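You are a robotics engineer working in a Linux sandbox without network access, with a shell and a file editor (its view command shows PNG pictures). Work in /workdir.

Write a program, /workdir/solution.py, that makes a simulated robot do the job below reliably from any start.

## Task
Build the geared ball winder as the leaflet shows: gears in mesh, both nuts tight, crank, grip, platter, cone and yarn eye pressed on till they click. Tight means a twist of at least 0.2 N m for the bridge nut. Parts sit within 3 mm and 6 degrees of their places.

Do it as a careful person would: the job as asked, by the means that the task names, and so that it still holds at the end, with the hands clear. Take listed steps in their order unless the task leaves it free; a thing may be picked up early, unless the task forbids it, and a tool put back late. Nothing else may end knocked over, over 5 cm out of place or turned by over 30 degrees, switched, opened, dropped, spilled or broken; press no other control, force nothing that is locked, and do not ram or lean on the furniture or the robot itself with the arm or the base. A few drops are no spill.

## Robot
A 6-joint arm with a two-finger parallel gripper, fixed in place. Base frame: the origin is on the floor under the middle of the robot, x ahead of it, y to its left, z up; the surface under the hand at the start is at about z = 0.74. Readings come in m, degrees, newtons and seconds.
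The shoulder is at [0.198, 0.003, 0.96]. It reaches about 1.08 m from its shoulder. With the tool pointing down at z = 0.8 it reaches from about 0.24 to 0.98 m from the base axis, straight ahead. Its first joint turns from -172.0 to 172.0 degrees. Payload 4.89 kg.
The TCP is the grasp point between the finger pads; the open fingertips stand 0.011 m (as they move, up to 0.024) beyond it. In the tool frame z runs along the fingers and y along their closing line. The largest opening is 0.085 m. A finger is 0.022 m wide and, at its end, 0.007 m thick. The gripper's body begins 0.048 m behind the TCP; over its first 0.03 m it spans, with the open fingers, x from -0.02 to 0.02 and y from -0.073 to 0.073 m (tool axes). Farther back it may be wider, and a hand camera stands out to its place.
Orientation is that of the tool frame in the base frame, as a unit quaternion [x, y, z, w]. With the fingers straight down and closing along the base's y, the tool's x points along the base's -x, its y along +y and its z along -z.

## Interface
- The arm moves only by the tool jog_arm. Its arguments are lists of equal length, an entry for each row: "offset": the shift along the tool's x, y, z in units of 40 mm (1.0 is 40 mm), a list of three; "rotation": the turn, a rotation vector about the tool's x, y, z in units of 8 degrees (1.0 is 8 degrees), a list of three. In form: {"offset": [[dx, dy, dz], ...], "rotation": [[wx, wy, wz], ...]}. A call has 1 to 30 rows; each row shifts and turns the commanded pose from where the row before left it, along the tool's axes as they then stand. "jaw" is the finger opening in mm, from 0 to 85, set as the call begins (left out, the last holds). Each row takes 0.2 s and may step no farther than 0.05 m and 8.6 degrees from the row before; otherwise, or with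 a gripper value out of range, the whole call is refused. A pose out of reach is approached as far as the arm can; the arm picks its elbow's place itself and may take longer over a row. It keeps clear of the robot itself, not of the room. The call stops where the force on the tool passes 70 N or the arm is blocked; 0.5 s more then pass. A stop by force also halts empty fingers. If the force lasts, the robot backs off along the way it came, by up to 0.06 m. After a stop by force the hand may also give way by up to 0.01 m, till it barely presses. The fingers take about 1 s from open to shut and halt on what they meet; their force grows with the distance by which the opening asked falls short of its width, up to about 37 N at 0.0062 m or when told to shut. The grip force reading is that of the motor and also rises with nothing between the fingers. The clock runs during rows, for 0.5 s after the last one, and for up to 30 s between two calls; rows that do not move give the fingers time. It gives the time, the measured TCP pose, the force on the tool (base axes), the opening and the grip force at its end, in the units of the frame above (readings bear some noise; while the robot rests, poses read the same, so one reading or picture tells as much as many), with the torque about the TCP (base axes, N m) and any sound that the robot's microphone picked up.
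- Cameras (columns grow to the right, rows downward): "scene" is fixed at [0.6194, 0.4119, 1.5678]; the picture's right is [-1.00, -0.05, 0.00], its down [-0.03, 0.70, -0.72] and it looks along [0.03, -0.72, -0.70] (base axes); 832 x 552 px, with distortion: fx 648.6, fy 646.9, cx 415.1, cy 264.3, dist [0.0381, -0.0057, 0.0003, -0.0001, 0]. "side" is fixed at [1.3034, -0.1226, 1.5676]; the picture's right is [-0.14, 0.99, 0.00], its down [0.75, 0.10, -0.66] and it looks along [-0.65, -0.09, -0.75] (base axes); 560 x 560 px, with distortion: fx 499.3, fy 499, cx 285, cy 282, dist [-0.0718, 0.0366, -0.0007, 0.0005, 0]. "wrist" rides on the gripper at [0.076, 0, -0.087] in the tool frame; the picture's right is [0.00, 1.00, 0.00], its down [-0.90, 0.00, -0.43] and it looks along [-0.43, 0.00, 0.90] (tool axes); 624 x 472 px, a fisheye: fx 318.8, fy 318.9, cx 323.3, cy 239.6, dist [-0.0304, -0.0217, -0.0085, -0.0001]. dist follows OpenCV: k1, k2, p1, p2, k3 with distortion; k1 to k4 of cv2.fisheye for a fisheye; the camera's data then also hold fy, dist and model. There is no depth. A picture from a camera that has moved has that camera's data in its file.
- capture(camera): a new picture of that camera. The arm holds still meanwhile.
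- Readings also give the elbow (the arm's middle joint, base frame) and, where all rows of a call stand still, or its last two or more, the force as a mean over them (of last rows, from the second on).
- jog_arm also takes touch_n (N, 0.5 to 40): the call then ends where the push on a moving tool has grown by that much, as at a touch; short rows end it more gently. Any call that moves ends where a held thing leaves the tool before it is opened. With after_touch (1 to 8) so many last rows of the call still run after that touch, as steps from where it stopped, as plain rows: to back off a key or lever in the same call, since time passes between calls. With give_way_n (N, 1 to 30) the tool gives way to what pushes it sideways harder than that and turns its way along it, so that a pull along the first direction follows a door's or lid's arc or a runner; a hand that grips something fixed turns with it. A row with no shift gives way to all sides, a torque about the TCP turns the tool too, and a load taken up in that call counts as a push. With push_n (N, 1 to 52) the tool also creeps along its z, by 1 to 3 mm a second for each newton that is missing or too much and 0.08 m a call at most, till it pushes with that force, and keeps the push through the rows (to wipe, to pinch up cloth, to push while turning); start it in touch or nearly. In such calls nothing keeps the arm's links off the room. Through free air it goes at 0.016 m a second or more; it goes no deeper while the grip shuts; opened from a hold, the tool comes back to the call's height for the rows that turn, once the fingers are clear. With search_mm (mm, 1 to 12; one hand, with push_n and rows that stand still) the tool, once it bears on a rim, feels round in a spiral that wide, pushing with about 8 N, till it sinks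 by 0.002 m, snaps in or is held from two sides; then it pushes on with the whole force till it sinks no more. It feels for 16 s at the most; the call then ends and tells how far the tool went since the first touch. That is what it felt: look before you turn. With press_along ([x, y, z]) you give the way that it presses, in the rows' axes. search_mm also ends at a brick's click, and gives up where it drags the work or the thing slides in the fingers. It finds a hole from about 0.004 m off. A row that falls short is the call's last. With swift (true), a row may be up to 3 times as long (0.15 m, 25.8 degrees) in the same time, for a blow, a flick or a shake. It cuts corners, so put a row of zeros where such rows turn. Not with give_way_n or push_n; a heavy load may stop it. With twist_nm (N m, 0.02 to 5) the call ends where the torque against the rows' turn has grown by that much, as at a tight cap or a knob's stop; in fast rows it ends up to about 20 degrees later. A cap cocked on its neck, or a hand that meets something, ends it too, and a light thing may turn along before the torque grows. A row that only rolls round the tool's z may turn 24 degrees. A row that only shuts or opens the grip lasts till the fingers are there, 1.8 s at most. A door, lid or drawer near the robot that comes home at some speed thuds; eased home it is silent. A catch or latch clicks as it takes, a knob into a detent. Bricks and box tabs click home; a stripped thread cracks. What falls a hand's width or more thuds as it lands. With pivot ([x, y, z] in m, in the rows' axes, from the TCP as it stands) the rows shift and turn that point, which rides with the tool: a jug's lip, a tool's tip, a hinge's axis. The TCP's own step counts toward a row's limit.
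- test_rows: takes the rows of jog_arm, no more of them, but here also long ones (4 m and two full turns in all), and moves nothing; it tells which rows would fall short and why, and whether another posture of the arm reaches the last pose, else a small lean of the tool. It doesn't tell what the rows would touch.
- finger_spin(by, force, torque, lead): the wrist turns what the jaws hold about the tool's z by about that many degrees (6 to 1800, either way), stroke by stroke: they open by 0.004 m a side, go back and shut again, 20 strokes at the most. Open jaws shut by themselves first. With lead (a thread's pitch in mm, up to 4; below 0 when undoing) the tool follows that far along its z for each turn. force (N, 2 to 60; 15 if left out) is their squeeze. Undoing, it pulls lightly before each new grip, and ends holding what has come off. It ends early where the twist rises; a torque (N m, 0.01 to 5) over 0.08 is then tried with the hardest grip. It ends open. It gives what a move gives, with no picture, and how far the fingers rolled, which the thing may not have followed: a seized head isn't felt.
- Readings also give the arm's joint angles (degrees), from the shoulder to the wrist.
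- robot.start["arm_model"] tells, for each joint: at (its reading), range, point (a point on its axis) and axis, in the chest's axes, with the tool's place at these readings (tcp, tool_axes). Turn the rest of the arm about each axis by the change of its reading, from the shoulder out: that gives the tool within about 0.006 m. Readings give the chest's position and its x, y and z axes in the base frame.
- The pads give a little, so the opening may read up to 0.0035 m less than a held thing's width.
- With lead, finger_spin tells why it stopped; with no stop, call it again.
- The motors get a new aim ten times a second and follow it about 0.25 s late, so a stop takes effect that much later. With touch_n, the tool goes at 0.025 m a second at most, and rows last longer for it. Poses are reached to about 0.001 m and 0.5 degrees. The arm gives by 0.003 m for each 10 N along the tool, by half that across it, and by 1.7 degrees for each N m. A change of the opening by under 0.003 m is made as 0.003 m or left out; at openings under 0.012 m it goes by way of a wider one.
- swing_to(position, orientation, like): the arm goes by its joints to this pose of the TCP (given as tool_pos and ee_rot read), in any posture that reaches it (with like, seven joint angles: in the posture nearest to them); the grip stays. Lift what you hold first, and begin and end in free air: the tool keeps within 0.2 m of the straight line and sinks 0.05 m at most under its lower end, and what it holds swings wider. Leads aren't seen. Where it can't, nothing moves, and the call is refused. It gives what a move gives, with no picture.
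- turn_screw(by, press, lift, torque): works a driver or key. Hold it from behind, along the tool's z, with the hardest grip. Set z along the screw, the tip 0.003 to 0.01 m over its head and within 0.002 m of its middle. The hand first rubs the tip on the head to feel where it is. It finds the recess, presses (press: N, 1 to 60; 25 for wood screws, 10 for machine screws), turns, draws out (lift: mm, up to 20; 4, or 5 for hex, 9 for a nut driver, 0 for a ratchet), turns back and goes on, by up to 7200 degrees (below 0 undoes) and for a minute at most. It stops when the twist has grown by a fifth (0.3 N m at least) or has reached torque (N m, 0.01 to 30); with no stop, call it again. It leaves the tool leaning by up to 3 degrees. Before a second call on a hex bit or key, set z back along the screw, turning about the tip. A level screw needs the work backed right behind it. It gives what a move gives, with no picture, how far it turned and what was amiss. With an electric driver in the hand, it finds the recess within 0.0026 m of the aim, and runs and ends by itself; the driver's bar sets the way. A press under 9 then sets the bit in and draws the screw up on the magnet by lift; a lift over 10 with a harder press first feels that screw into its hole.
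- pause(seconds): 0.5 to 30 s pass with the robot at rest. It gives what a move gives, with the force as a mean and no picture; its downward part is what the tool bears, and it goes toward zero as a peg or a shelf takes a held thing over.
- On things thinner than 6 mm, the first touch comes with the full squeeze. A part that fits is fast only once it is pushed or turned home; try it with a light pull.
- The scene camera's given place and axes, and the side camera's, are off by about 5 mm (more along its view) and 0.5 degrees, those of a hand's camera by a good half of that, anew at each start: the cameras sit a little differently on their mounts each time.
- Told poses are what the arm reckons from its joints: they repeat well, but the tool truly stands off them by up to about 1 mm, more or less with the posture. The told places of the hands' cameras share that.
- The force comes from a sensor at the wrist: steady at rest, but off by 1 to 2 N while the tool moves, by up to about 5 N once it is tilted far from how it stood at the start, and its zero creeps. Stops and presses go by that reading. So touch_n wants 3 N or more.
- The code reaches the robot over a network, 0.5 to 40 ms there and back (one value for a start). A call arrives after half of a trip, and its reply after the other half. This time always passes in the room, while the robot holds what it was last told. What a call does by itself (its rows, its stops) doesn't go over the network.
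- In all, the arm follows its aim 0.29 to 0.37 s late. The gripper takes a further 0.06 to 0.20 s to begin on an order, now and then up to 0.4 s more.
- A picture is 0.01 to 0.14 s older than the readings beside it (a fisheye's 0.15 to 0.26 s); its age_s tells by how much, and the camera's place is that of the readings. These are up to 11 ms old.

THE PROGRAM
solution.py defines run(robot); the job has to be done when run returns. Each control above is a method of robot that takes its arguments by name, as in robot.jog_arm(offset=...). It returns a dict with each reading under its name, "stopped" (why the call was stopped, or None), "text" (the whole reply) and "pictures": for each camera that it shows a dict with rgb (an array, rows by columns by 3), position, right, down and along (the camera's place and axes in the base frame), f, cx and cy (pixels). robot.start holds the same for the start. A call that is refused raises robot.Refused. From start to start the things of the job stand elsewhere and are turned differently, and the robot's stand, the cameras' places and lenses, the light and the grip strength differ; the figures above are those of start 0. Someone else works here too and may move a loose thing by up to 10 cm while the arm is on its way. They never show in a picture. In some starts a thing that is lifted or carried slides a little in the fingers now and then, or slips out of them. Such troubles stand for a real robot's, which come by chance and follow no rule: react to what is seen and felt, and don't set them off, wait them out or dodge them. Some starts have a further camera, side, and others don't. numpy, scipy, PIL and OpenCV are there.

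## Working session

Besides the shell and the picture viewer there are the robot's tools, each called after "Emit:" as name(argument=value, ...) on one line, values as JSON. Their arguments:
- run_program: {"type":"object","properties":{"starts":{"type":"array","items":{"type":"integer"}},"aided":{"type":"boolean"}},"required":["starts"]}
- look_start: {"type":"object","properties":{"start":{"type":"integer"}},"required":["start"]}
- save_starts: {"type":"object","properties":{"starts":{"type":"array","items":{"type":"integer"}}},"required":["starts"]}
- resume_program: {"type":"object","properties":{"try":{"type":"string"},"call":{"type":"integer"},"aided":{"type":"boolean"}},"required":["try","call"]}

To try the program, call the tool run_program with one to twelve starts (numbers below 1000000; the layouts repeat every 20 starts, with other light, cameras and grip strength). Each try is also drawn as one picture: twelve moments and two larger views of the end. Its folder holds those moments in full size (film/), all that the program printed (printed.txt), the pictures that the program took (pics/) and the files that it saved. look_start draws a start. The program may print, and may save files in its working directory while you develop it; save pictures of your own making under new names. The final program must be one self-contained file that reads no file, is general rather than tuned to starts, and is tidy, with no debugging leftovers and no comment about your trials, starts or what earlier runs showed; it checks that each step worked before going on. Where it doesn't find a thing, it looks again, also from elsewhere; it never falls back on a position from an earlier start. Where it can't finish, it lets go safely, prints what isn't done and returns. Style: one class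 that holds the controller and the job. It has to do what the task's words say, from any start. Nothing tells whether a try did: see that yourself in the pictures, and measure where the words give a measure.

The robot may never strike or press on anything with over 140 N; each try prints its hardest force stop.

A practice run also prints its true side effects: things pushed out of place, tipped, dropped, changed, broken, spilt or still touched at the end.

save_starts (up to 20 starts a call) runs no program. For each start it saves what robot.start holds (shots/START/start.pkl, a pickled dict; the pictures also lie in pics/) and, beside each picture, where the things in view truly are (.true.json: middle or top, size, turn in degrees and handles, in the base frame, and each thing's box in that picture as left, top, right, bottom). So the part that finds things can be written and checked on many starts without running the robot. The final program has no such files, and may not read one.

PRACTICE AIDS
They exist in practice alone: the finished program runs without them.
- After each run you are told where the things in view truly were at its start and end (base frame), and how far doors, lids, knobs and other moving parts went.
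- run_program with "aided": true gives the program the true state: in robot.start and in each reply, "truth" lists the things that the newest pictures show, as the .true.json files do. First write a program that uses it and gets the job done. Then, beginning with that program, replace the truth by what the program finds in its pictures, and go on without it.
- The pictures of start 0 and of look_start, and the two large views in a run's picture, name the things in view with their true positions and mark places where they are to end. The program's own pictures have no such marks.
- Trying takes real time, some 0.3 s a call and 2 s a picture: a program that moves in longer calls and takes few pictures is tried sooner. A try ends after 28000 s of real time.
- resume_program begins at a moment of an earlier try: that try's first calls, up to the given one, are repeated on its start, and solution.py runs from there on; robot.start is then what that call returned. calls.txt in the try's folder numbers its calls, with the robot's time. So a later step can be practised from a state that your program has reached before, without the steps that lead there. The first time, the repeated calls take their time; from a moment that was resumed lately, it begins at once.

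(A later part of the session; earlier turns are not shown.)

```bash
cd /workdir; cat src/b_kit.py src/c_see.py
```

```text
# ---------------------------------------------------------------- the hand and the kit

CAMERA = shift(76, 0, -87) @ turn(Y, -25.5)
MAT, TABLE = -21.0, -29.0                      # heights from the top of the winder's base
LARGE_PIN, MIDDLE_PIN, SMALL_PIN = (-59.8, 0), (9.85, 0), (52.45, 0)
STUDS = (9.85, 56), (9.85, -56)
PILLAR_HOLE = 103, -54
PILLAR_STAND = 400, 65, MAT + 2
CRANK_PIN = 52, 0
CONE_LEAN = shift(z=21.4) @ turn(Y, 11)
WASHER = 1.8
SEEN = 0.5                                     # the agreement from which a part counts as seen


def tip_reach(gap):
    """How far the fingertips stand beyond the TCP at this opening."""
    return np.sqrt(57.5 ** 2 - (gap / 2 - 5.5) ** 2) - 32.8


@lru_cache(maxsize=None)
def hand_solid(gap, camera=True):
    tip, side = tip_reach(gap), gap / 2
    finger = [block((-11, 11), (side, side + 7.5), (tip - 38, tip)),
              np.vstack([block((-8, 8), (side + 7, side + 10), (tip - 14,)),
                         block((-9, 9), (side + 1, side + 16), (tip - 38, tip - 50))]),
              np.vstack([block((-19.5, 19.5), (side + 2, side + 27), (tip - 41, tip - 50)),
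                         block((-19.5, 19.5), (8, min(73, side + 52)), (-62, -88))])]
    body = [block((-20, 20), (-40, 40), (-48, -80)), lathe((40, -76), (40, -200), sides=12),
            block((-58, -30), (-17, 17), (-72, -118))]
    if camera:
        body += [block((30, 85), (-10, 10), (-100, -125)), carried(CAMERA, block((-15, 15), (-15, 15), (-32, 2)))]
    return solid(finger + [carried(turn(Z, 180), piece) for piece in finger] + body, spacing=6)


def base_solid():
    pieces = [block((-120, 120), (-72, 72), (MAT + 2, 0))]
    for place, height in (LARGE_PIN, 32), (MIDDLE_PIN, 22.5), (SMALL_PIN, 32):
        pieces += [peg(10.1, 0, WASHER, at=place), peg(4, WASHER, height, 1, at=place)]
    pieces += [lathe((3, 0), (3, 36), (1.8, 39), at=place) for place in STUDS]
    return solid(pieces, [(*PILLAR_HOLE, 0, 6.25, 1)], spacing=2)


def surroundings():
    """The kit board with its pillar stand, the table and the room that the leaflet takes, in the base's frame."""
    leaflet = np.array([(x, y, z) for x in (-230, 230) for y, z in ((128, TABLE), (285, 242), (440, TABLE))])
    return [solid([block((-440, 440), (-220, 130), (TABLE, MAT))], spacing=40),
            solid([block((-900, 900), (-400, 600), (TABLE - 40, TABLE))], spacing=400),
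            solid([block((-16, 16), (-16, 16), (0, 16)) + PILLAR_STAND], spacing=3), solid([leaflet], spacing=20)]


def gear_pieces(teeth):
    pitch = 1.5 * teeth
    tooth = np.vstack([block((pitch + r,), (-w, w), (0, 12)) for r, w in ((-4.1, 2.05), (0, 1.85), (2.3, 0.8))])
    return [lathe((pitch - 3.6, 0), (pitch - 3.6, 12), sides=60)] + around(tooth, teeth)


def nut_solid():
    flutes = [carried(turn(Z, a), lathe((13.7, 5), (13.7, 16), sides=6)) for a in (0, 30)]
    return solid([lathe((12.8, 5), (12.8, 16), sides=24), *flutes, peg(7, 0, 5)], [(0, 0, 16, 3.1, 1), (0, 0, 0, 3.1, -1)])


def crank_solid():
    arm = np.vstack([block((0,), (-8.5, 8.5), (0, 10)), peg(8.5, 0, 10, at=CRANK_PIN)])
    return solid([peg(15, 0, 16, 1.7), arm, peg(3.9, 10, 26, 1, at=CRANK_PIN)], [(0, 0, 0, 8.2, -1)])


def cone_solid():
    return solid([peg(23, 0, 24.3, 3), carried(CONE_LEAN, lathe((20.1, 0), (16.6, 55.2))),
                  carried(CONE_LEAN, lathe((16.6, 55.2), (17.6, 60.2), (15.2, 63.8)))], [(0, 0, 0, 13.3, -1)])


def eye_solid():
    link = np.vstack([carried(turn(Y, a) @ shift(7.9), lathe((2.05, 0), sides=12)) for a in (0, 22.5)])
    ring = [carried(shift(z=24.1) @ turn(Y, 22.5 * k), link) for k in range(16)]
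    return solid([peg(9, 0, 14.2)] + ring, [(0, 0, 0, 4.2, -1)])


def kit_solids():
    bore = [(0, 0, 0, 4.4, -1)]
    bridge_holes = [(0, y, z, r, side) for y, r in ((-56, 3.4), (0, 4.5), (56, 3.4)) for z, side in ((0, -1), (8, 1))]
    return {
        "large gear": solid(gear_pieces(30) + [peg(13, 12, 26), peg(8, 26, 36, 0.7)], bore),
        "small gear": solid(gear_pieces(12) + [peg(11, 12, 26), peg(6.5, 26, 36, 0.7)], bore),
        "middle gear": solid(gear_pieces(16), bore + [(0, 0, 12, 4.4, 1)]),
        "spacer": solid([peg(9, 0, 14.6)], [(0, 0, 0, 3.3, -1), (0, 0, 14.6, 3.3, 1)]),
        "bridge": solid([block((-27, 27), (-69, 69), (0, 8))], bridge_holes),
        "nut": nut_solid(),
        "platter": solid([lathe((40, 0), (40, 5), sides=60), peg(13, 5, 21, 0.7)], [(0, 0, 0, 6.7, -1)]),
        "crank": crank_solid(),
        "cone": cone_solid(),
        "grip": solid([lathe((9.5, 0), (13.1, 28), (11, 35), (6, 38))], [(0, 0, 0, 4.2, -1)]),
        "pillar": solid([peg(6, 0, 73), peg(4, 73, 85, 1)]),
        "eye": eye_solid(),
    }



# ---------------------------------------------------------------- finding parts

def resting_turns(body, period, reversible):
    """The ways in which a body can lie on a flat top: upright first, then toppled or overturned."""
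    weights = [ConvexHull(piece).volume for piece in body.pieces]
    centre = np.average([piece.mean(axis=0) for piece in body.pieces], axis=0, weights=weights)
    tilts, turns = np.arange(0, 181), [np.eye(4)]
    for roll in range(0, int(period) if period > 30 else 1, 45):
        x, _, z = carried(turn(Z, roll), body.corners - centre).T
        height = (np.outer(np.sin(np.radians(tilts)), x) - np.outer(np.cos(np.radians(tilts)), z)).max(axis=1)
        for tilt in tilts[60:91 if reversible else None]:
            if height[tilt] == height[tilt - 12:tilt + 13].min() and (tilt < 160 or roll == 0):
                turns.append(turn(Y, tilt) @ turn(Z, roll))
    return turns


def kit_parts():
    """The loose parts.

    tint: red and blue against green and the brightness, as logarithms against the mat's, and how far the hue may stray
    period: the turn after which the part looks the same (0 if it is round)
    width, tips: what the fingers close on from above, and where their tips then are
    headings: the ways that the tool's x may point in that grasp
    handle: the middle and axis of the stretch by which the part is taken when it lies toppled
    """
    bodies, anyway = kit_solids(), range(0, 360, 15)

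    def part(name, tint, period, width, tips, headings=anyway, reversible=False, handle=None):
        return Record(name=name, body=bodies[name], tint=tint, period=period, width=width, tips=np.array(tips, float),
                      headings=headings, handle=shift(z=tips[0][2] + 5) if handle is None else handle,
                      rests=resting_turns(bodies[name], period, reversible), pose=None, placed=False, doubtful=False,
                      toppled=name in ("cone", "grip", "eye"))

    return [part("large gear", (1.37, 0.13, 0.1, 0.3), 12, 26, [(0, 0, 14)]),
            part("small gear", (0.05, 0.71, 0.3, 0.2), 30, 22, [(0, 0, 14)]),
            part("middle gear", (0.58, -1.2, 0.4, 0.45), 22.5, 52, [(0, 0, 2.5)], np.arange(11.25, 360, 22.5), True),
            part("platter", (-0.21, 0.13, 0.3, 0.1), 0, 26, [(0, 0, 7)]),
            part("bridge", (0.28, 0.24, 0.9, 0.13), 180, 54, [(0, y, 1.2) for y in (-29, 29, -45, 45)], (90, 270), True),
            part("cone", (0.31, 0.23, 1.05, 0.09), 360, 37, [(9.6, 0, 60)], (0, 180), handle=CONE_LEAN @ shift(z=22)),
            part("crank", (0.3, 0.28, 0.2, 0.1), 360, 30, [(0, 0, 3)], (0, 180, 20, 160, 200, 340)),
            part("eye", (1.09, -0.34, 0.25, 0.25), 180, 18, [(0, 0, 3)], (0, 180), handle=shift(z=12)),
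            part("grip", (0.61, -0.19, 0.5, 0.07), 0, 26, [(0, 0, 17)]),
            *(part("nut", (0.35, 0.24, -0.25, 0.13), 30, 27, [(0, 0, 5)], range(0, 360, 30)) for _ in STUDS),
            *(part("spacer", (0.31, 0.22, 0.95, 0.09), 0, 18, [(0, 0, 4)], reversible=True) for _ in STUDS),
            part("pillar", (0.28, 0.17, 0.3, 0.14), 0, 12, [(0, 0, 45)])]


def tint_picture(view, mat):
    """Gives the view its tints against the mat's colour, which it returns; the given one serves if it shows none."""
    logs = np.log(cv2.GaussianBlur(view.rgb, (0, 0), 0.8) + 6)
    red, green, blue = np.moveaxis(logs, 2, 0)
    on_mat = (green > red + 0.1) & (red > blue - 0.05) & (green > 3.3)
    if on_mat.mean() > 0.03:
        mat = np.median(logs[on_mat], axis=0)
    red, green, blue = np.moveaxis(logs - np.float32(mat), 2, 0)
    view.tints = np.dstack([red - green, blue - green, (red + green + blue) / 3])
    return mat


def likeness(tints, tint):
    """How well picture tints agree with a part's, from 0 to 1."""
    return np.exp(-0.5 * np.sum(((tints - np.float32(tint[:3])) / np.float32([tint[3], tint[3], 0.4])) ** 2, axis=-1))


def patch_around(view, point, radius, cells=48):
    """A square patch of the picture that holds a ball about the point."""
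    half = 1.15 * radius * view.focal[0] / max(length(point - view.pose[:3, 3]), 1.5 * radius)
    corner, scale = project(view, point) - half, 2 * half / (cells - 1)
    return Record(corner=corner, scale=scale, cells=cells,
                  pixels=corner + scale * np.dstack(np.mgrid[:cells, :cells][::-1]))


def silhouette(view, body, pose, patch):
    mask = np.zeros((patch.cells, patch.cells), np.uint8)
    cells = np.int32((project(view, carried(pose, body.corners)) - patch.corner) / patch.scale * 8)
    for piece in np.split(cells, np.cumsum([len(piece) for piece in body.pieces[:-1]])):
        cv2.fillConvexPoly(mask, cv2.convexHull(piece), 1, cv2.LINE_8, 3)
    return mask


def tint_share(view, part, pose):
    """The likeness to the part's tint all over its silhouette, where the hand does not cover it."""
    patch = patch_around(view, carried(pose, part.body.middle), part.body.radius)
    mask = (silhouette(view, part.body, pose, patch) > 0) & in_picture(view, patch.pixels)
    mask &= silhouette(view, *view.covers[0], patch) == 0
    return likeness(sample(view.tints, patch.pixels)[mask], part.tint)


def agreement(views, part, pose):
    """How well the pictures bear out the part at this pose, by its contour and its tint, from 0 to 1."""
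    shares = np.concatenate([tint_share(view, part, pose) for view in views])
    return edge_support(views, part.body, pose) * min(1.0, shares.mean() / 0.5) if len(shares) > 30 else 0.0


def open_sight(view, points, radius=0.0):
    """How well the wrist camera sees these points: 0 outside its picture or down where the fingers show."""
    local = carried(inverse(view.pose), points)
    pixels, distance = to_pixels(view, local), np.linalg.norm(local, axis=-1)
    clear = (pixels[..., 1] - view.centre[1]) / view.focal[1] + 0.7 * radius / distance < 0.2
    return (in_picture(view, pixels, 15) & clear) * (local[..., 2] / distance * 250 / distance) ** 2


def tint_peaks(views, part, grid, count):
    """The points of a level grid about which the views show a patch of the part's tint and size."""
    spacing = length(grid[0, 1] - grid[0, 0])
    total, weight = 0, 0.05
    for view in views:
        sight = open_sight(view, grid)
        total = total + sight * likeness(sample(view.tints, project(view, grid)), part.tint)
        weight = weight + sight
    spread = np.sort(np.ptp(part.body.corners, axis=0))[1] / spacing / 3.5
    tinted = np.float32(total / weight)
    score = cv2.GaussianBlur(tinted, (0, 0), spread) - 0.8 * cv2.GaussianBlur(tinted, (0, 0), 2.5 * spread)
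    peaks = np.argwhere((score == cv2.dilate(score, np.ones((2 * int(2 * spread) + 1,) * 2))) & (score > 0.06))
    return [grid[tuple(peak)] for peak in sorted(peaks, key=lambda peak: -score[tuple(peak)])[:count]]


def tint_matches(view, part, rests, seed, floor, count):
    """Resting poses near the seed whose silhouettes best match the patch of the part's tint there."""
    body, found = part.body, []
    patch, wide = patch_around(view, seed, body.radius + 6), patch_around(view, seed, (body.radius + 6) * 79 / 47, 80)
    tinted = likeness(sample(view.tints, wide.pixels), part.tint)
    slopes = np.column_stack([project(view, seed + axis) - project(view, seed) for axis in (X, Y)])
    for rest in rests:
        period = max(part.period, 1) if abs(rest[2, 2]) > 0.999 else 360
        for angle in np.arange(0, period, np.clip(400 / body.radius, 3, 15)):
            pose = turn(Z, angle) @ rest
            pose[:3, 3] = *(seed - carried(pose, body.middle))[:2], floor - lowest(body, pose)
            mask = silhouette(view, body, pose, patch)
            ring = cv2.dilate(mask, np.ones((5, 5), np.uint8)) - mask
            kernel = np.float32(mask / max(1, mask.sum()) - ring / max(1, ring.sum()))
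            _, best, _, place = cv2.minMaxLoc(cv2.matchTemplate(tinted, kernel, cv2.TM_CCORR))
            found.append((best, shift(*np.linalg.solve(slopes, np.subtract(place, 16) * patch.scale)) @ pose))
    chosen = []
    for score, pose in sorted(found, key=lambda item: -item[0]):
        if score > 0.1 and all(turned_from(part, pose, other) > 40 for other in chosen):
            chosen.append(pose)
            if len(chosen) == count:
                break
    return chosen


def turned_from(part, pose, other):
    """The angle between two poses of a part, as far as its shape shows it."""
    step = inverse(other) @ pose
    twist = heading([step[0, 0] + step[1, 1], step[1, 0] - step[0, 1]])
    return max(angle_between(step[:3, 2], Z), abs(wrapped(twist, part.period)) if part.period else 0)
```

```bash
cd /workdir; cat src/d_arm.py
```

```text
# ---------------------------------------------------------------- the controller and the job

class WinderBuilder:
    """Drives the arm and builds the winder step by step as the leaflet shows."""

    def __init__(self, robot):
        self.robot = robot
        self.arm = robot.start["arm_model"]
        self.chest = frame(np.multiply(robot.start["chest position"], 1000), robot.start["chest axes"][2],
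                           robot.start["chest axes"][0])
        self.tare = np.zeros(3)                         # what the force reads in free air
        self.read(robot.start)
        self.aim, self.aim_readings = self.tool, 1      # the commanded pose, and how many readings bear it out
        self.mount = np.eye(4)                          # how the wrist camera sits off its told place
        self.base = None
        self.base_body, self.room = base_solid(), surroundings()
        self.parts = kit_parts()
        self.held, self.in_hand = None, None
        self.mat_colour = np.log([60, 75, 55])

    # ------------------------------------------------------------ readings and rows

    def read(self, reply):
        self.reply = reply
        self.tool = shift(*np.multiply(reply["tool_pos"], 1000))
        self.tool[:3, :3] = Rotation.from_quat(reply["ee_rot"]).as_matrix()
        self.force = np.array(reply.get("mean force", reply["contact_force"]), float) - self.tare
        self.gap = 1000 * reply["finger_gap"]
        self.joints = np.array(reply["joint angles"], float)

    def lose_aim(self):
        """Reckons the commanded pose anew from the measured one and the give of the arm."""
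        load = self.tool[:3, :3].T @ self.force * (length(self.force) > 2.5)
        self.aim, self.aim_readings = self.tool @ shift(*-load * (0.15, 0.15, 0.32)), 0

    def jog(self, poses, **options):
        """Runs one row for each pose. Returns why the arm stopped early, or None."""
        for first in range(0, len(poses), 30):
            chunk = list(poses[first:first + 30])
            steps = np.array([difference(a, b) for a, b in zip([self.aim] + chunk, chunk)]).round(5)
            self.read(self.robot.jog_arm(offset=(steps[:, :3] / 40).tolist(), rotation=(steps[:, 3:] / 8).tolist(),
                                         **options))
            if self.reply["stopped"] or "push_n" in options or "give_way_n" in options:
                self.lose_aim()
                return self.reply["stopped"]
            self.aim = chunk[-1]
            if self.aim_readings < 12 and length(self.force) < 3.5 and np.abs(steps).sum() > 3:
                self.aim_readings += 1
                self.aim = nudged(self.aim, difference(self.aim, self.tool) / self.aim_readings)
        return None

    @staticmethod
    def line(start, goal, step=40.0, swing=7.5):
        way = difference(start, goal)
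        count = int(max(1, np.ceil(length(way[:3]) / step), np.ceil(length(way[3:]) / swing)))
        return [nudged(start, way * k / count) for k in range(1, count + 1)]

    def move(self, goal, step=40.0, **options):
        return self.jog(self.line(self.aim, goal, step), **options)

    def wait(self, rows=2, **options):
        return self.jog([self.aim] * rows, **options)

    def set_jaw(self, gap):
        self.wait(3 + int(abs(gap - self.gap) / 15), jaw=float(np.clip(gap, 0, 85)))

    def look(self):
        """A picture of the wrist camera, taken at rest."""
        self.wait(1)
        self.tare, self.force = self.tare + self.force, np.zeros(3)
        view = make_view(self.robot.capture(camera="wrist")["pictures"]["wrist"])
        view.told, view.pose = view.pose, view.pose @ self.mount
        view.covers = [(hand_solid(round(self.gap), False), self.tool)]
        self.mat_colour = tint_picture(view, self.mat_colour)
        return view

    # ------------------------------------------------------------ kinematics and travel

    def linkage(self, joints):
        """The joints' points and axes and the tool's pose at these joint angles."""
        pose, points, axes = self.chest, [], []
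        for point, axis, angle in zip(np.multiply(self.arm["point"], 1000), self.arm["axis"], joints - self.arm["at"]):
            points.append(carried(pose, point))
            axes.append(pose[:3, :3] @ axis)
            pose = pose @ shift(*point) @ turn(axis, angle) @ shift(*-point)
        tool = frame(np.multiply(self.arm["tcp"], 1000), self.arm["tool_axes"][2], self.arm["tool_axes"][0])
        return np.array(points), np.array(axes), pose @ tool

    def posture(self, goal, margin=6.0):
        """Joint angles that reach the pose in the arm's starting posture, or None."""
        joints = np.array(self.arm["at"], float)
        joints[0] += wrapped(heading(goal[:3, 3]) - heading(self.arm["tcp"]))
        for _ in range(30):
            points, axes, tool = self.linkage(joints)
            facing = inverse(tool) @ goal
            joints[-1] += heading([facing[0, 0] + facing[1, 1], facing[1, 0] - facing[0, 1]])
            tool = self.linkage(joints)[2]
            error = difference(tool, goal)
            if length(error) < 0.1:
                joints[-1] = wrapped(joints[-1])
                low, high = np.array(self.arm["range"]).T
                fits = (low == high) | ((joints > low + margin) & (joints < high - margin))
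                return joints if fits.all() else None
            slopes = np.vstack([np.cross(axes, tool[:3, 3] - points).T * np.pi / 180, axes.T])
            step = np.linalg.lstsq(slopes, (error.reshape(2, 3) @ tool[:3, :3].T).ravel(), rcond=1e-3)[0]
            joints += step * min(1.0, 20 / np.abs(step).max())
        return None

    def obstacles(self, without=()):
        things = [(body, self.base) for body in [self.base_body] + self.room]
        return things + [(p.body, p.pose) for p in self.parts
                         if p.pose is not None and p is not self.held and not any(p is other for other in without)]

    def clearance(self, movers, without=(), far=15.0):
        """The least distance from the movers, given as (body, pose), to all else that is known."""
        for other, other_pose in self.obstacles(without):
            for body, pose in movers:
                far = distance_between(body, pose, other, other_pose, far)
        return far

    def reachable(self, goal):
        """Whether the arm reaches the pose with its wrist and forearm clear of the room."""
        joints = self.posture(goal)
        if joints is None:
            return False
        points = carried(inverse(self.base), self.linkage(joints)[0][3:])
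        links = np.vstack([np.linspace(a, b, 6) for a, b in zip(points, points[1:])][:2])
        return all(piece_distances(body, links).min() > 68 for body in self.room)

    def movers(self, tool):
        return [(hand_solid(round(self.gap)), tool)] + ([(self.held.body, tool @ self.in_hand)] if self.held else [])

    def route(self, goal, height):
        """Up to the height, across with the wrist turning as its joints allow, and down to the goal."""
        start, end = (shift(z=max(0, height - pose[2, 3])) @ pose for pose in (self.aim, goal))
        first, last = self.posture(start, -20), self.posture(end, 0)
        if first is None or last is None:
            return None
        first[-1] = self.joints[-1] + wrapped(first[-1] - self.joints[-1])
        count = int(max(length(end[:3, 3] - start[:3, 3]) / 20, np.abs(last - first)[-3:].sum() / 7)) + 1
        across = [self.linkage(joints)[2] for joints in np.linspace(first, last, count + 1)[1:-1]]
        for pose, place in zip(across, np.linspace(start[:3, 3], end[:3, 3], count + 1)[1:]):
            pose[:3, 3] = place
        return self.line(self.aim, start, 20) + across + [end] + self.line(end, goal, 20)

    def travel(self, goal, **options):
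        """Goes to the pose by the lowest route that keeps clear of everything known."""
        needed = min(self.clearance(self.movers(pose), far=13.0) for pose in (self.aim, goal)) - 1
        height = min(self.aim[2, 3], goal[2, 3])
        if length((goal - self.aim)[:2, 3]) > 40:
            hang = max(pose[2, 3] - lowest(*mover) for pose in (self.aim, goal) for mover in self.movers(pose))
            height = max(height, self.base[2, 3] + 32 + hang)
        routes = []
        for rise in 0, 15, 30, 50, 75, 100, 130, 170, 220:
            route = self.route(goal, height + rise)
            if route:
                routes.append(route)
                if all(self.clearance(self.movers(pose), far=13.0) >= needed for pose in route):
                    break
        if not routes:
            raise RuntimeError("the arm does not reach there")
        rows = [self.aim]
        for pose, following in zip(routes[-1], routes[-1][1:] + [None]):
            step = None if following is None else difference(rows[-1], following)
            if step is None or length(step[:3]) > 42 or length(step[3:]) > 8:
                rows += self.line(rows[-1], pose, 45, 8.4)
        stopped = self.jog(rows[1:], **options)
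        if stopped:
            raise RuntimeError(f"the arm was stopped on its way ({stopped})")

    def viewpoint(self, target, distance, side=0.0, slant=25.5):
        """The tool pose from which the camera sees the target, from the robot's side turned by side degrees."""
        toward = level(heading(-target) + side)
        tool = frame((0, 0, 0), -Z, toward) @ turn(Y, 25.5 - slant)
        return shift(*target - carried(tool @ CAMERA, (25, 0, distance))) @ tool

    # ------------------------------------------------------------ finding the base

    def base_candidates(self, views):
        """Places and headings at which a plate of the base's size interrupts the green mat."""
        grid = np.dstack([*np.meshgrid(np.arange(-200, 1200, 4.0), np.arange(-1100, 1100, 4.0)), np.full((550, 350), 762)])
        green, seen = 0, 0.01
        for view in views:
            pixels = project(view, grid)
            red, level_green, blue = np.moveaxis(sample(cv2.blur(view.rgb, (3, 3)), pixels), 2, 0)
            inside = in_picture(view, pixels)
            green = green + inside * np.clip((level_green - np.maximum(red, blue)) / (level_green + 10) / 0.12, 0, 1)
            seen = seen + inside
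        green = np.float32(green / seen)
        found = []
        for angle in range(0, 180, 3):
            x, y = np.abs(np.moveaxis(np.dstack(np.mgrid[-180:181:4, -180:181:4][::-1]) @ turn(Z, angle)[:2, :2], 2, 0))
            plate = (x < 120) & (y < 72)
            rim = (x < 146) & (y < 98) & ~plate
            score = cv2.filter2D(green, -1, np.float32(rim / rim.sum() - 2 * plate / plate.sum()))
            best = np.unravel_index(score.argmax(), score.shape)
            found.append((score[best], shift(*grid[best][:2], 768) @ turn(Z, angle)))
        return max(found, key=lambda item: item[0])

    def find_base(self):
        views = [make_view(picture) for name, picture in self.robot.start["pictures"].items() if name != "wrist"]
        for attempt in range(4):
            score, self.base = self.base_candidates(views)
            if self.base[:3, 1] @ self.base[:3, 3] < 0:
                self.base = self.base @ turn(Z, 180)
            if score > 0.25:
                self.travel(self.viewpoint(self.base[:3, 3], 300, slant=10))
                view = self.look()
                centre = self.base_candidates([view])[1]
                poses = [fit_pose([view], self.base_body, centre @ turn(Z, a), (6, 6, 5, 0, 0, 3), reaches=(12, 8, 6, 4, 3, 2))
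                         for a in (0, 180)]
                self.base = max(poses, key=lambda pose: edge_support([view], self.base_body, pose))
                if edge_support([view], self.base_body, self.base) > 0.5:
                    return view
            self.move(shift(z=max(0, 1120 - self.aim[2, 3])) @ self.aim)
            swing = turn(Z, (-1) ** attempt * 20 * (attempt + 1))
            self.jog(self.line(self.aim, swing @ self.aim))
            views = [make_view(self.robot.capture(camera="scene")["pictures"]["scene"]), self.look()]
        raise RuntimeError("the winder's base was not found")

    def feel_base(self):
        """The height of the base's top, by a light touch of the fingertips."""
        above = frame(carried(self.base, (-85, -40, tip_reach(20) + 12)), -Z, -self.base[:3, 1])
        self.set_jaw(20)
        self.travel(above)
        touched = self.move(shift(z=-26) @ above, 1.5, touch_n=4)
        height = self.tool[2, 3] - tip_reach(self.gap)
        self.move(above, jaw=85)
        if not touched:
            raise RuntimeError("the base's top was not felt where it is seen")
        return height

    def fit_mount(self, views, height=None):
        """Fits the wrist camera's true seat and the base's pose to the views, keeping to the height if it is known."""
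        total, start = np.r_[difference(np.eye(4), self.mount), np.zeros(6)], self.base.copy()
        if height is not None:
            total[8], start[2, 3] = start[2, 3] - height, height
        for reach in (10, 8, 6, 4, 3) if height is None else (4, 3, 2, 2):
            rows = []
            for view in views:
                view.pose = nudged(view.told, total[:6])
                match = match_edges(view, self.base_body, nudged(start, total[6:]), reach, 600)
                if match:
                    def seen(step):
                        return inverse(nudged(view.told, (total + step)[:6])) @ nudged(start, (total + step)[6:])
                    rows.append((*edge_rows(view, match, seen, 12), match.weight))
            spread = [3, 3, 4, 0.4, 0.4, 0.4, 9, 9, 9 if height is None else 0.005, 0.002, 0.002, 3]
            total += robust_step(rows, reach / 4, -total, spread)
        self.mount, self.base = nudged(np.eye(4), total[:6]), nudged(start, total[6:])

    def calibrate(self):
        """Finds the base, and from several views of it how the wrist camera truly sits."""
        views = [self.find_base()]
        for side, slant in (-80, 30), (0, 50), (80, 30), (130, 15), (0, 0):
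            goal = self.viewpoint(self.base[:3, 3], 210, side, slant)
            if self.reachable(goal):
                self.travel(goal)
                views.append(self.look())
        self.fit_mount(views)
        self.fit_mount(views, self.feel_base())
```

```bash
cd /workdir; cat src/e_find.py src/f_grasp.py src/g_place.py
```

```text
    # ------------------------------------------------------------ finding the parts

    def floor(self, point):
        """The height of the base, the mat or the table, whichever lies under the point."""
        x, y, _ = carried(inverse(self.base), point)
        on_board = abs(x) < 440 and -220 < y < 130
        return self.base[2, 3] + (0 if abs(x) < 120 and abs(y) < 72 else MAT if on_board else TABLE)

    def refit(self, views, part, guess, reaches=(6, 4, 3, 2, 2)):
        """Fits a loose part to the views, and takes it as standing level if it nearly does."""
        pose = fit_pose(views, part.body, guess, (4, 4, 3, 5, 5, 8), reaches=reaches)
        if angle_between(pose[:3, 2], Z) < 4:
            upright = frame(pose[:3, 3], Z, pose[:3, 0])
            upright[:3, 3] += carried(pose, part.body.middle) - carried(upright, part.body.middle)
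            pose = fit_pose(views, part.body, upright, (2, 2, 1, 0, 0, 4), reaches=(3, 2))
        return pose

    def spot(self, part, views, centre, span):
        """Searches the views for the part within a span of the centre. Returns its agreement and its pose."""
        steps = [np.arange(-extent, extent + 1, 3.0) for extent in span]
        grid = np.dstack([*np.meshgrid(*steps), np.zeros((len(steps[1]), len(steps[0])))])
        grid = carried(self.base, grid + (*carried(inverse(self.base), centre)[:2], MAT + 12))
        others = [other for other in self.parts if other is not part and other.pose is not None]
        seeds = [seed for seed in tint_peaks(views, part, grid, 7) if all(
            piece_distances(other.body, carried(inverse(other.pose), [seed])).min() > 1 for other in others)]
        best = 0.0, None
        for rests in [part.rests] if part.toppled else [part.rests[:1], part.rests[1:]]:
            for seed in seeds[:4]:
                ranked = sorted(views, key=lambda view: -open_sight(view, seed, part.body.radius))
                near = [view for view in ranked[:3] if view is ranked[0] or open_sight(view, seed) > 0.3]
                for guess in tint_matches(near[0], part, rests, seed, self.floor(seed), 1 + min(4, len(rests))):
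                    pose = self.refit(near, part, guess)
                    lift = lowest(part.body, pose) - self.floor(carried(pose, part.body.middle))
                    best = max(best, (agreement(near, part, pose) * (-10 < lift < 12), pose), key=lambda item: item[0])
                if best[0] > 0.75:
                    break
            if best[0] > SEEN:
                break
        return best

    def views_of(self, targets, distance, slant=15.0):
        """A picture of each target that the camera can be brought to, from the board's front if possible."""
        views = []
        for target in targets:
            front = wrapped(heading(-self.base[:3, 1]) - heading(-target))
            for side, lean in (front, slant), (0, slant), (0, 40), (-90, slant), (90, slant):
                goal = self.viewpoint(target, distance, side, lean)
                if self.reachable(goal) and self.clearance(self.movers(goal)) >= 15:
                    self.travel(goal, jaw=85)
                    views.append(self.look())
                    break
        return views

    def survey(self, parts):
        """Looks over the board and the table about it, and notes where the parts lie."""
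        places = [(-130, -130), (-330, -130), (-340, 50), (-130, 40), (110, -130), (150, 40), (330, 50), (360, 190),
                  (500, 170), (500, 20), (490, -130), (320, -130)]
        views = self.views_of(carried(self.base, [(x, y, MAT) for x, y in places]), 250)
        for part in parts:
            part.pose = None
        for part in parts:
            score, pose = 0.0, None
            if part.name == "pillar":
                stand = self.base @ shift(*PILLAR_STAND)
                near = sorted(views, key=lambda view: -open_sight(view, stand[:3, 3]))[:3]
                pose = fit_pose(near, part.body, stand, (2, 2, 1, 0, 0, 0))
                score = edge_support(near, part.body, pose)
            if score < SEEN:
                score, pose = self.spot(part, views, carried(self.base, (0, -10, 0)), (640, 320))
            part.pose = pose if score > SEEN - 0.1 else None

    def close_views(self, point, radius):
        """Two close pictures of a place, from different sides."""
        views, sides = [], []
        for distance, slant, side in itertools.product((175, 225), (25, 40, 10), (-45, 45, 0, -90, 90, -135, 135)):
            goal = self.viewpoint(point, distance + radius / 2, side, slant)
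            if (all(abs(wrapped(side - other)) > 60 for other in sides) and self.reachable(goal)
                    and self.clearance(self.movers(goal)) >= 15):
                self.travel(goal, jaw=85)
                views.append(self.look())
                sides.append(side)
                if len(views) == 2:
                    break
        return views

    def confirm(self, part, views):
        """Renews the pose of a loose part from close views, also if it has been moved. Tells whether they show it."""
        if not views:
            return False
        pose = self.refit(views, part, part.pose)
        score = agreement(views, part, pose)
        if score < 0.7 or part.toppled:
            score, pose = max((score, pose), self.spot(part, views, carried(pose, part.body.middle), (130, 130)),
                              key=lambda item: item[0])
        if score > SEEN:
            part.pose = pose
        return score > SEEN

    def locate(self, part):
        """Makes sure where a loose part lies: close to where it last was, then about there, then all over the board."""
        if part.pose is not None:
            last = carried(part.pose, part.body.middle)
            last[2] += self.floor(last) - lowest(part.body, part.pose)
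            if self.confirm(part, self.close_views(last, part.body.radius)):
                return
            around_it = [last + 70 * level(angle) for angle in range(0, 360, 120)]
            score, pose = self.spot(part, self.views_of(around_it, 240), last, (200, 200))
            part.pose = pose if score > SEEN - 0.1 else None
            if part.pose is not None and self.confirm(part, self.close_views(pose[:3, 3], part.body.radius)):
                return
        self.survey([part])
        if part.pose is None or not self.confirm(part, self.close_views(part.pose[:3, 3], part.body.radius)):
            raise RuntimeError(f"the {part.name} was not found")

    # ------------------------------------------------------------ taking parts

    def room_for_hand(self, tool, part):
        """The widest opening, with some to spare, at which the hand fits about the part at this pose, or None."""
        for spare in 16, 11, 7:
            opening = min(85, part.width + spare)
            hands = (hand_solid(opening), shift(z=3) @ tool), (hand_solid(part.width), shift(z=2) @ tool)
            if self.clearance(hands, [part], 4.0) > 3:
                return opening if self.reachable(tool) and self.reachable(shift(z=45) @ tool) else None
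        return None

    @staticmethod
    def handy(tool):
        """How far the wrist stands from the middle of its range at this pose."""
        return abs(wrapped(heading(tool[:3, 0]) - heading(-tool[:3, 3])))

    def seat_turns(self, part, seat, grasp):
        """The turns of the seat that come to the same, the handiest first."""
        turns = [seat @ turn(Z, angle) for angle in np.arange(0, 360, part.period or 15)]
        return sorted(turns, key=lambda pose: self.handy(pose @ grasp))

    def top_grasp(self, part, seat):
        """A grasp of the upright part, in its frame, with room both where it stands and at the seat, and its opening."""
        for lean in (0,) if part.name == "nut" else (0, 15, -15, 30, -30):
            for tips in part.tips:
                pads = [frame(tips + 11 * np.sin(np.radians(abs(lean))) * Z * (part.name != "bridge"), -Z, level(angle))
                        for angle in part.headings]
                grasps = [pad @ turn(Y, lean) @ shift(z=-tip_reach(part.width)) for pad in pads]
                options = []
                for grasp in sorted(grasps, key=lambda grasp: self.handy(part.pose @ grasp)):
                    opening = self.room_for_hand(part.pose @ grasp, part)
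                    if opening and any(self.room_for_hand(pose @ grasp, part) for pose in self.seat_turns(part, seat, grasp)):
                        options.append((grasp, opening))
                        if opening > part.width + 12:
                            break
                if options:
                    return max(options, key=lambda option: option[1])
        return None

    def take(self, part, grasp, opening):
        """Closes the fingers on the part with a grasp given in its frame, and lifts it a little."""
        back = shift(z=-38)
        self.travel(part.pose @ grasp @ back, jaw=opening)
        view = self.look()
        lean = 1.5 * (angle_between(part.pose[:3, 2], Z) > 1)
        pose = fit_pose([view], part.body, part.pose, (2, 2, 0.3, lean, lean, 4), reaches=(8, 6, 4, 3, 2, 2))
        if edge_support([view], part.body, pose) < SEEN or length(difference(part.pose, pose)[:3]) > 8:
            raise RuntimeError(f"the {part.name} is not where it was")
        part.pose = pose
        goal = pose @ grasp
        self.move(goal @ back)
        if self.move(goal, 4, touch_n=7) and length(difference(self.tool, goal)[:3]) > 2.5:
            self.move(goal @ back)
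            raise RuntimeError(f"the fingers met something on their way to the {part.name}")
        self.wait(7, jaw=0)
        if not part.width - 5 < self.gap < part.width + 4:
            self.set_jaw(opening)
            self.move(goal @ back)
            raise RuntimeError(f"the {part.name} was not caught well")
        self.held, self.in_hand = part, inverse(self.tool) @ pose
        self.in_hand[1, 3] = inverse(grasp)[1, 3]
        lifts = [shift(z=height) @ self.aim for height in (20, 30, 45, 60)]
        self.move(next((up for up in lifts if self.clearance(self.movers(up)[1:], far=6.0) > 5), lifts[-1]), 10)
        self.check_hand(self.look())

    def check_hand(self, view):
        """Renews how the held part sits in the fingers, and raises if it has left them."""
        part = self.held
        if self.gap < part.width - 6:
            raise RuntimeError(f"the {part.name} slipped out of the fingers")
        pose = fit_pose([view], part.body, self.tool @ self.in_hand, (1, 0.3, 0.3, 0.5, 1, 2), self.tool)
        self.in_hand = inverse(self.tool) @ pose
        view.covers.append((part.body, pose))

    # ------------------------------------------------------------ placing parts

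    def align(self, view):
        """Fits the base anew to this view, and with it all that is built on it."""
        placed = [part for part in self.parts if part.placed]
        covered = Record(**{**vars(view), "covers": view.covers + [(part.body, part.pose) for part in placed]})
        base = fit_pose([covered], self.base_body, self.base, (1, 1, 0.1, 0, 0, 0.2), reaches=(5, 3, 2, 2))
        for part in placed:
            part.pose = base @ inverse(self.base) @ part.pose
        self.base = base

    def hover(self, seat_of, height):
        """Brings the held part over its seat, and lines it up by a picture that shows both. Returns the seat."""
        part = self.held
        for attempt in range(4):
            grasp = inverse(self.in_hand)
            seat = next((pose for pose in self.seat_turns(part, seat_of(), grasp) if self.room_for_hand(pose @ grasp, part)), None)
            if seat is None:
                raise RuntimeError(f"there is no room for the hand at the place of the {part.name}")
            goal = shift(z=height) @ seat @ grasp
            error = difference(self.tool, goal)
            if attempt and length(error[:3]) < 2 and length(error[3:]) < 3:
                self.move(goal)
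                return seat
            self.travel(goal)
            view = self.look()
            self.check_hand(view)
            self.align(view)
        raise RuntimeError(f"the {part.name} could not be lined up with its place")

    def over(self, seat):
        """How high the held part stands over the seat."""
        return (self.tool @ self.in_hand)[2, 3] - seat[2, 3]

    def push(self, force, rows=7, **options):
        """Presses straight down with this force. Tells whether something clicked."""
        self.wait(rows, push_n=force, press_along=(-self.aim[2, :3]).tolist(), **options)
        return "snap" in str(self.reply.get("heard"))

    def insert(self, seat, slack):
        """Lowers the held part till it is within the slack of its seat, feeling for the hole if it meets a rim."""
        for _ in range(3):
            self.move(shift(z=-self.over(seat) - 2) @ self.aim, 2.5, touch_n=6)
            if self.over(seat) > slack and self.gap > self.held.width - 6:
                self.push(9, search_mm=3)
                self.move(self.tool)
            if self.over(seat) <= slack:
                return
        raise RuntimeError(f"the {self.held.name} did not go down onto its seat")

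    def click(self, seat):
        """Presses the held part home, harder and harder till it clicks or slides in the fingers."""
        clicked = False
        for force in 12, 19, 25, 31, 38:
            clicked = self.push(force)
            if clicked or self.over(seat) < -3.5:
                break
        self.move(self.tool)
        return clicked

    def let_go(self):
        part = self.held
        part.pose, self.held = self.tool @ self.in_hand, None
        self.set_jaw(self.room_for_hand(self.tool, part) or part.width + 7)
        self.move(self.aim @ shift(z=-40), 10)
```

```bash
cd /workdir; cat src/h_turn.py src/i_job.py; cat t_dev.py x4.py lg.sh pic.py
```

```text
    # ------------------------------------------------------------ standing toppled parts up

    def side_grasps(self, part, leans):
        """Grasps across the handle of a toppled part, in its frame, that lean toward its top end; firmest first."""
        handle, grasps = part.pose @ part.handle, []
        ways = [heading(handle[:3, 2])] if handle[2, 2] > -0.97 else range(0, 360, 45)
        for way, lean, side, depth, offset in itertools.product(ways, leans, (0, 180), (10, 7, 4), (0, -3, 3, -6, 6)):
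            pad = frame(handle[:3, 3], -Z, level(way)) @ turn(Y, -lean) @ turn(Z, side)
            tool = pad @ shift(offset, 0, depth - tip_reach(part.width))
            if lowest(hand_solid(part.width), tool) > self.base[2, 3] + TABLE + 1:
                grasps.append((abs(offset) - 0.7 * depth + 0.15 * abs(lean - leans[0]), inverse(part.pose) @ tool))
        return [grasp for _, grasp in sorted(grasps, key=lambda item: item[0])]

    def free_places(self, part):
        """Places on the mat that are well clear of other things, the nearest first."""
        places = [(x, y, MAT) for x in range(-280, 321, 40) for y in (-160, -120, -60, 0) if y < -130 or abs(x) > 190]
        others = [(carried(p.pose, p.body.middle), p.body.radius) for p in self.parts if p is not part and p.pose is not None]
        places = [place for place in carried(self.base, places)
                  if all(length((place - middle)[:2]) > radius + part.body.radius + 25 for middle, radius in others)]
        return sorted(places, key=lambda place: length(place - part.pose[:3, 3]))

    def setting_down(self, part, grasp, rest, useful=lambda pose: True):
        """A pose on a free place of the mat, turned as the rest, in which the part can be let go from this grasp."""
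        rest = shift(*-carried(rest, part.body.middle) * (1, 1, 0) - lowest(part.body, rest) * Z) @ rest
        if lowest(hand_solid(part.width), rest @ grasp) < 1.5:
            return None
        for place in self.free_places(part)[:8]:
            poses = [shift(*place) @ turn(Z, angle) @ rest for angle in range(0, 360, 30)]
            for pose in sorted(poses, key=lambda pose: self.handy(pose @ grasp))[:7]:
                if (self.room_for_hand(pose @ grasp, part) or 0) > part.width + 12 and useful(pose):
                    return pose
        return None

    def righting(self, part):
        """A grasp, its opening and the pose to set the part down in, which bring it upright or a quarter turn nearer."""
        tilt = angle_between(part.pose[:3, 2], Z)
        for slack in 0, 7, 14:
            for grasp in self.side_grasps(part, (45, 50, 40, 55, 35, 60, 30)):
                closing = grasp[:3, 1] * np.sign(np.cross(Z, (part.pose @ grasp)[:3, 1]) @ -part.pose[:3, 2] or 1)
                rest = turn(closing, slack) if tilt < 135 else part.pose @ turn(closing, 90 + slack - tilt)
                if lowest(hand_solid(part.width), rest @ grasp) - lowest(part.body, rest) < 1.5:
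                    continue
                opening = self.room_for_hand(part.pose @ grasp, part)
                goal = opening and self.setting_down(part, grasp, rest)
                if opening and goal is not None:
                    return grasp, opening, goal
        return None

    def freeing(self, part):
        """A grasp, its opening and a pose to lay the part down in where it can be stood up."""
        def useful(pose):
            return self.righting(Record(**{**vars(part), "pose": pose})) is not None

        for grasp in self.side_grasps(part, (0, 15, -15, 30, -30, -45)):
            opening = self.room_for_hand(part.pose @ grasp, part)
            goal = opening and self.setting_down(part, grasp, part.pose)
            if opening and goal is not None:
                return grasp, opening, goal
        return None

    def shift_part(self, part, grasp, opening, goal):
        """Takes the part and sets it down on the mat in the given pose."""
        self.take(part, grasp, opening)
        self.travel(shift(z=12) @ goal @ inverse(self.in_hand))
        self.check_hand(self.look())
        self.move(shift(z=6) @ goal @ inverse(self.in_hand))
        self.move(shift(z=-9) @ self.aim, 1.5, touch_n=3)
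        self.let_go()

    # ------------------------------------------------------------ the job

    def fetch(self, part, seat):
        """Gets the part into the hand, upright and held from above."""
        for _ in range(5):
            if part.pose is None or part.toppled or part.doubtful:
                self.locate(part)
            part.toppled, part.doubtful = angle_between(part.pose[:3, 2], Z) > 25, True
            plan = None if part.toppled else self.top_grasp(part, seat)
            if plan:
                return self.take(part, *plan)
            plan = (part.toppled and self.righting(part)) or self.freeing(part)
            if not plan:
                raise RuntimeError(f"there is no room to take the {part.name}")
            self.shift_part(part, *plan)
        raise RuntimeError(f"the {part.name} could not be stood up")

    def recover(self):
        """After a setback: notes a lost part, or lifts a held one clear, and raises the hand."""
        self.wait(2)
        if self.held and self.gap < self.held.width - 6:
            self.held.pose, self.held.toppled, self.held = self.tool @ self.in_hand, True, None
        rises = [shift(z=height) @ self.aim for height in range(0, 100, 10)]
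        self.move(next((up for up in rises if self.clearance(self.movers(up)) > 12), rises[-1]), 10)

    def seated(self, part, seat):
        """Checks by a picture that a part which has been let go sits on its seat, and notes its pose."""
        view = self.look()
        self.align(view)
        view.covers += [(other.body, other.pose) for other in self.parts if other.placed]
        part.pose = fit_pose([view], part.body, part.pose, (1, 1, 1, 1, 1, 3))
        return True

    def fit_part(self, part, seat_of, lead, kind="loose"):
        for attempt in range(6):
            try:
                if self.held is None:
                    self.fetch(part, seat_of())
                seat = self.hover(seat_of, lead + 5)
                self.insert(seat, {"loose": 2.0, "click": 3.0, "nut": 7.5}[kind])
                if kind == "click" and not self.click(seat):
                    print("NO CLICK", part.name)
                if kind == "nut":
                    self.screw_down(seat)
                self.let_go()
                self.seated(part, seat)
                part.placed = True
                return
            except RuntimeError as trouble:
                self.recover()
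        raise RuntimeError(f"the {part.name} is not fitted")

    def screw_down(self, seat):
        self.push(5, 4)
        for _ in range(4):
            self.read(self.robot.finger_spin(by=1200, force=20, torque=0.35, lead=1.0))
            self.lose_aim()
            if self.reply["stopped"]:
                return

    def steps(self):
        named = {part.name: part for part in self.parts}
        spacers, nuts = ([part for part in self.parts if part.name == name] for name in ("spacer", "nut"))

        def on_base(place, height, angle=0.0):
            return lambda: self.base @ shift(*place, height) @ turn(Z, angle)

        return [(named["large gear"], on_base(LARGE_PIN, WASHER), 30),
                (named["small gear"], on_base(SMALL_PIN, WASHER), 30),
                (named["middle gear"], on_base(MIDDLE_PIN, WASHER, 11.25), 21),
                *((spacer, on_base(stud, 0), 39) for spacer, stud in zip(spacers, STUDS)),
                (named["bridge"], on_base(MIDDLE_PIN, 14.6), 24),
                *((nut, on_base(stud, 22.6), 17, "nut") for nut, stud in zip(nuts, STUDS[::-1])),
                (named["platter"], on_base(SMALL_PIN, WASHER + 26), 10, "click"),
                (named["crank"], on_base(LARGE_PIN, WASHER + 26, 180), 10, "click"),
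                (named["cone"], on_base(SMALL_PIN, WASHER + 31), 16, "click"),
                (named["grip"], lambda: named["crank"].pose @ shift(*CRANK_PIN, 10), 16, "click"),
                (named["pillar"], on_base(PILLAR_HOLE, -14), 14, "click"),
                (named["eye"], lambda: named["pillar"].pose @ shift(z=73), 12, "click")]

import pickle,time,traceback,json,os,functools
np.set_printoptions(precision=2,suppress=True,linewidth=200)
LOG=open('log.txt','w',buffering=1)
def log(*a): print(*a,file=LOG)
NAMES={'gear bridge':'bridge','bridge spacer':'spacer','bridge nut':'nut','guide pillar':'pillar','winder crank':'crank','crank grip':'grip','cone platter':'platter','winding cone':'cone','yarn eye':'eye'}
class Proxy:
    def __init__(s,r): s.r=r; s.start=r.start; s.Refused=r.Refused; s.n=0; s.b=None; s.truth={}; s.verbose=False
    def __getattr__(s,k):
        def f(**a):
            t0=time.time(); o=getattr(s.r,k)(**a); s.n+=1
            if 'truth' in o: s.truth=o['truth']
            if k=='capture': log(f'  #{s.n} capture'); return o
            opts={x:(np.round(y,2).tolist() if isinstance(y,list) else y) for x,y in a.items() if x not in('offset','rotation')}
            p=np.multiply(o['tool_pos'],1000)
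            if s.b is not None and s.b.base is not None: p=carried(inverse(s.b.base),p)
            extra={x:y for x,y in o.items() if not x.startswith('stopped') and x not in('stopped','text','clock','tool_pos','ee_rot','contact_force','torque','finger_gap','finger_force','joint angles','elbow','chest position','chest axes','pictures','truth','mean force',"joints allow a turn about the tool's z of")}
            log(f"  #{s.n} t{o['clock']:.0f} {k[:6]}{len(a.get('offset',[]))} {opts or ''} p{p.round(1)} F{np.round(o.get('mean force',o['contact_force']),1)} g{o['finger_gap']*1000:.1f}",(o['stopped'] or '')[:150].replace('the force on the tool changed by as much as was asked; the commanded pose now lies on the row','TOUCH'),extra or '',f'{time.time()-t0:.0f}s' if time.time()-t0>3 else '')
            return o
        return f
def rel(b,pose):
    q=inverse(b.base)@pose; return f'{q[:3,3].round(2)} tilt{angle_between(q[:3,2],Z):.1f} yaw{heading(q[:3,0]):.1f}'
def true_of(b,part,pose=None):
    pose=part.pose if pose is None else pose
    ts=[t for t in b.robot.truth if NAMES.get(t['name'],t['name'])==part.name and 'centre' in t]
    if not ts or pose is None: return ''
    c=carried(pose,part.body.middle); t=min(ts,key=lambda t:length(np.multiply(t['centre'],1000)-c))
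    return f"TRUE-belief {(np.multiply(t['centre'],1000)-c).round(1)} tilt{t.get('tilt')} yaw{wrapped(t.get('yaw',0)+135):.0f} z{t.get('foot_top_z')}"
_agree=agreement
def traced(name,after=None):
    f=getattr(WinderBuilder,name)
    @functools.wraps(f)
    def g(self,*a,**k):
        t=time.time(); log(f'> {name}',*[x.name for x in a if isinstance(x,Record) and hasattr(x,'name')])
        try: r=f(self,*a,**k)
        except Exception as e: log(f'< {name} RAISED {e!r}'); raise
        log(f'< {name} {time.time()-t:.0f}s',after(self,r,*a) if after else ''); return r
    setattr(WinderBuilder,name,g)
def hand_note(b,r,view):
    p=b.held; v=Record(**{**vars(view),'covers':view.covers[:1]}); q=b.in_hand
    return f'in_hand {q[:3,3].round(2)} axis{q[:3,2].round(3)} x{heading(q[:3,0]):.1f} agree {agreement([v],p,b.tool@q):.2f} {true_of(b,p,b.tool@q)}'
TRACE=dict(calibrate=lambda b,r:f'{b.base[:3,3]} {heading(b.base[:3,0]):.2f} {difference(np.eye(4),b.mount)}',
 survey=lambda b,r,parts:''.join(f'\n   {p.name} '+(rel(b,p.pose)+' '+true_of(b,p) if p.pose is not None else 'NONE') for p in parts),
 spot=lambda b,r,p,*a:f'{r[0]:.2f} '+(rel(b,r[1]) if r[1] is not None else ''),
 confirm=lambda b,r,p,v:f'{r} {agreement(v,p,p.pose) if v else 0:.2f} {rel(b,p.pose)} {true_of(b,p)}',
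 locate=None,take=None,check_hand=hand_note,align=lambda b,r,v:f'{b.base[:3,3]} {heading(b.base[:3,0]):.2f}',hover=None,let_go=None,top_grasp=lambda b,r,*a:r and r[1],
 insert=lambda b,r,seat,*a:f'over {b.over(seat):.1f} {rel(b,b.tool@b.in_hand)}',click=lambda b,r,seat:f'{r} over {b.over(seat):.1f}',
 seated=lambda b,r,p,*a:f'{r} {rel(b,p.pose)} {true_of(b,p)}',recover=None,
 righting=lambda b,r,p:r and f'{r[1]} leans {angle_between((p.pose@r[0])[:3,2],-Z):.0f} {angle_between((r[2]@r[0])[:3,2],-Z):.0f} {rel(b,r[2])}',freeing=lambda b,r,p:r and rel(b,r[2]))
for k,v in TRACE.items(): traced(k,v)
_es=edge_support
def edge_support(*a,**k):
    import sys
    r=_es(*a,**k); c=sys._getframe(1).f_code.co_name
    if c not in('agreement','<lambda>'): log(f'    support in {c} {r:.2f}')
    return r
def save(b,tag):
    st={k:v for k,v in vars(b).items() if k not in('robot','reply','base_body','room')}
    st['parts']=[{k:v for k,v in vars(p).items() if k in('pose','placed','toppled','doubtful')} for p in b.parts]; st['held']=None if b.held is None else [p is b.held for p in b.parts].index(True)
    pickle.dump(st,open(f'ck_{b.robot.n}.pkl','wb')); log(f'== checkpoint {b.robot.n} {tag}')
def builder(robot):
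    px=Proxy(robot)
    if robot.start.get('clock',0)>0:
        cfg=open('/workdir/resume.txt').read().split(); st=pickle.load(open(f'/workdir/runs/{cfg[0]}/ck_{cfg[1]}.pkl','rb'))
        s0=pickle.load(open('/workdir/shots/0/start.pkl','rb')); px.start=s0; b=WinderBuilder(px); px.n=int(cfg[-1])
        parts,held=st.pop('parts'),st.pop('held'); vars(b).update(st)
        for p,d in zip(b.parts,parts): vars(p).update(d)
        b.held=None if held is None else b.parts[held]; px.b=b; b.read(robot.start)
        if len(cfg)>2: b.lose_aim()
        return b,True
    b=WinderBuilder(px); px.b=b; return b,False
def run(robot):
    b,resumed=builder(robot)
    try:
        if not resumed:
            b.calibrate(); b.survey(b.parts); save(b,'survey')
        for st in b.steps():
            if st[0].placed or (resumed and st[0].name=='nut' and os.path.exists('/workdir/skipnut')): continue
            b.fit_part(*st); save(b,st[0].name)
    except Exception: log(traceback.format_exc()); print(traceback.format_exc()[-100:])
#!/bin/bash
grep -v -e '^> ' -e '< align' -e 'capture' -e '^  #[0-9]* t[0-9]* jog_ar[0-9]*  p.*  $' -e "jog_ar[0-9]* {'jaw': [0-9.]*} p.*  $" -e '< take [0-9]' -e '< hover [0-9]' -e '< let_go [0-9]' -e '< locate [0-9]' /workdir/runs/$1/log.txt | sed "s/stopped in row \([0-9]*\): TOUCH.*got/TOUCH\1/" | cut -c1-${2:-200}
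"""pic.py run n1 n2 ... : wrist pictures after those calls (by order of captures in log) side by side"""
import sys,re,glob,cv2,numpy as np
def files(run):
    caps=[int(m) for m in re.findall(r'#(\d+) capture',open(f'/workdir/runs/{run}/log.txt').read())]
    f=sorted(glob.glob(f'/workdir/runs/{run}/pics/*.png'),key=lambda x:int(x.split('/')[-1].split('_')[0]))
    f=[x for x in f if not x.split('/')[-1].startswith('000')]
    return dict(zip(caps,f[-len(caps):]))
if __name__=='__main__':
    F=files(sys.argv[1]); ims=[cv2.resize(cv2.imread(F[int(n)]),(624,472)) for n in sys.argv[2:]]
    ims=[(255*(i/255.)**.8).astype(np.uint8) for i in ims]
    while len(ims)%2: ims.append(ims[0]*0)
    cv2.imwrite('/workdir/v/a.png',np.vstack([np.hstack(ims[i:i+2]) for i in range(0,len(ims),2)]))
```

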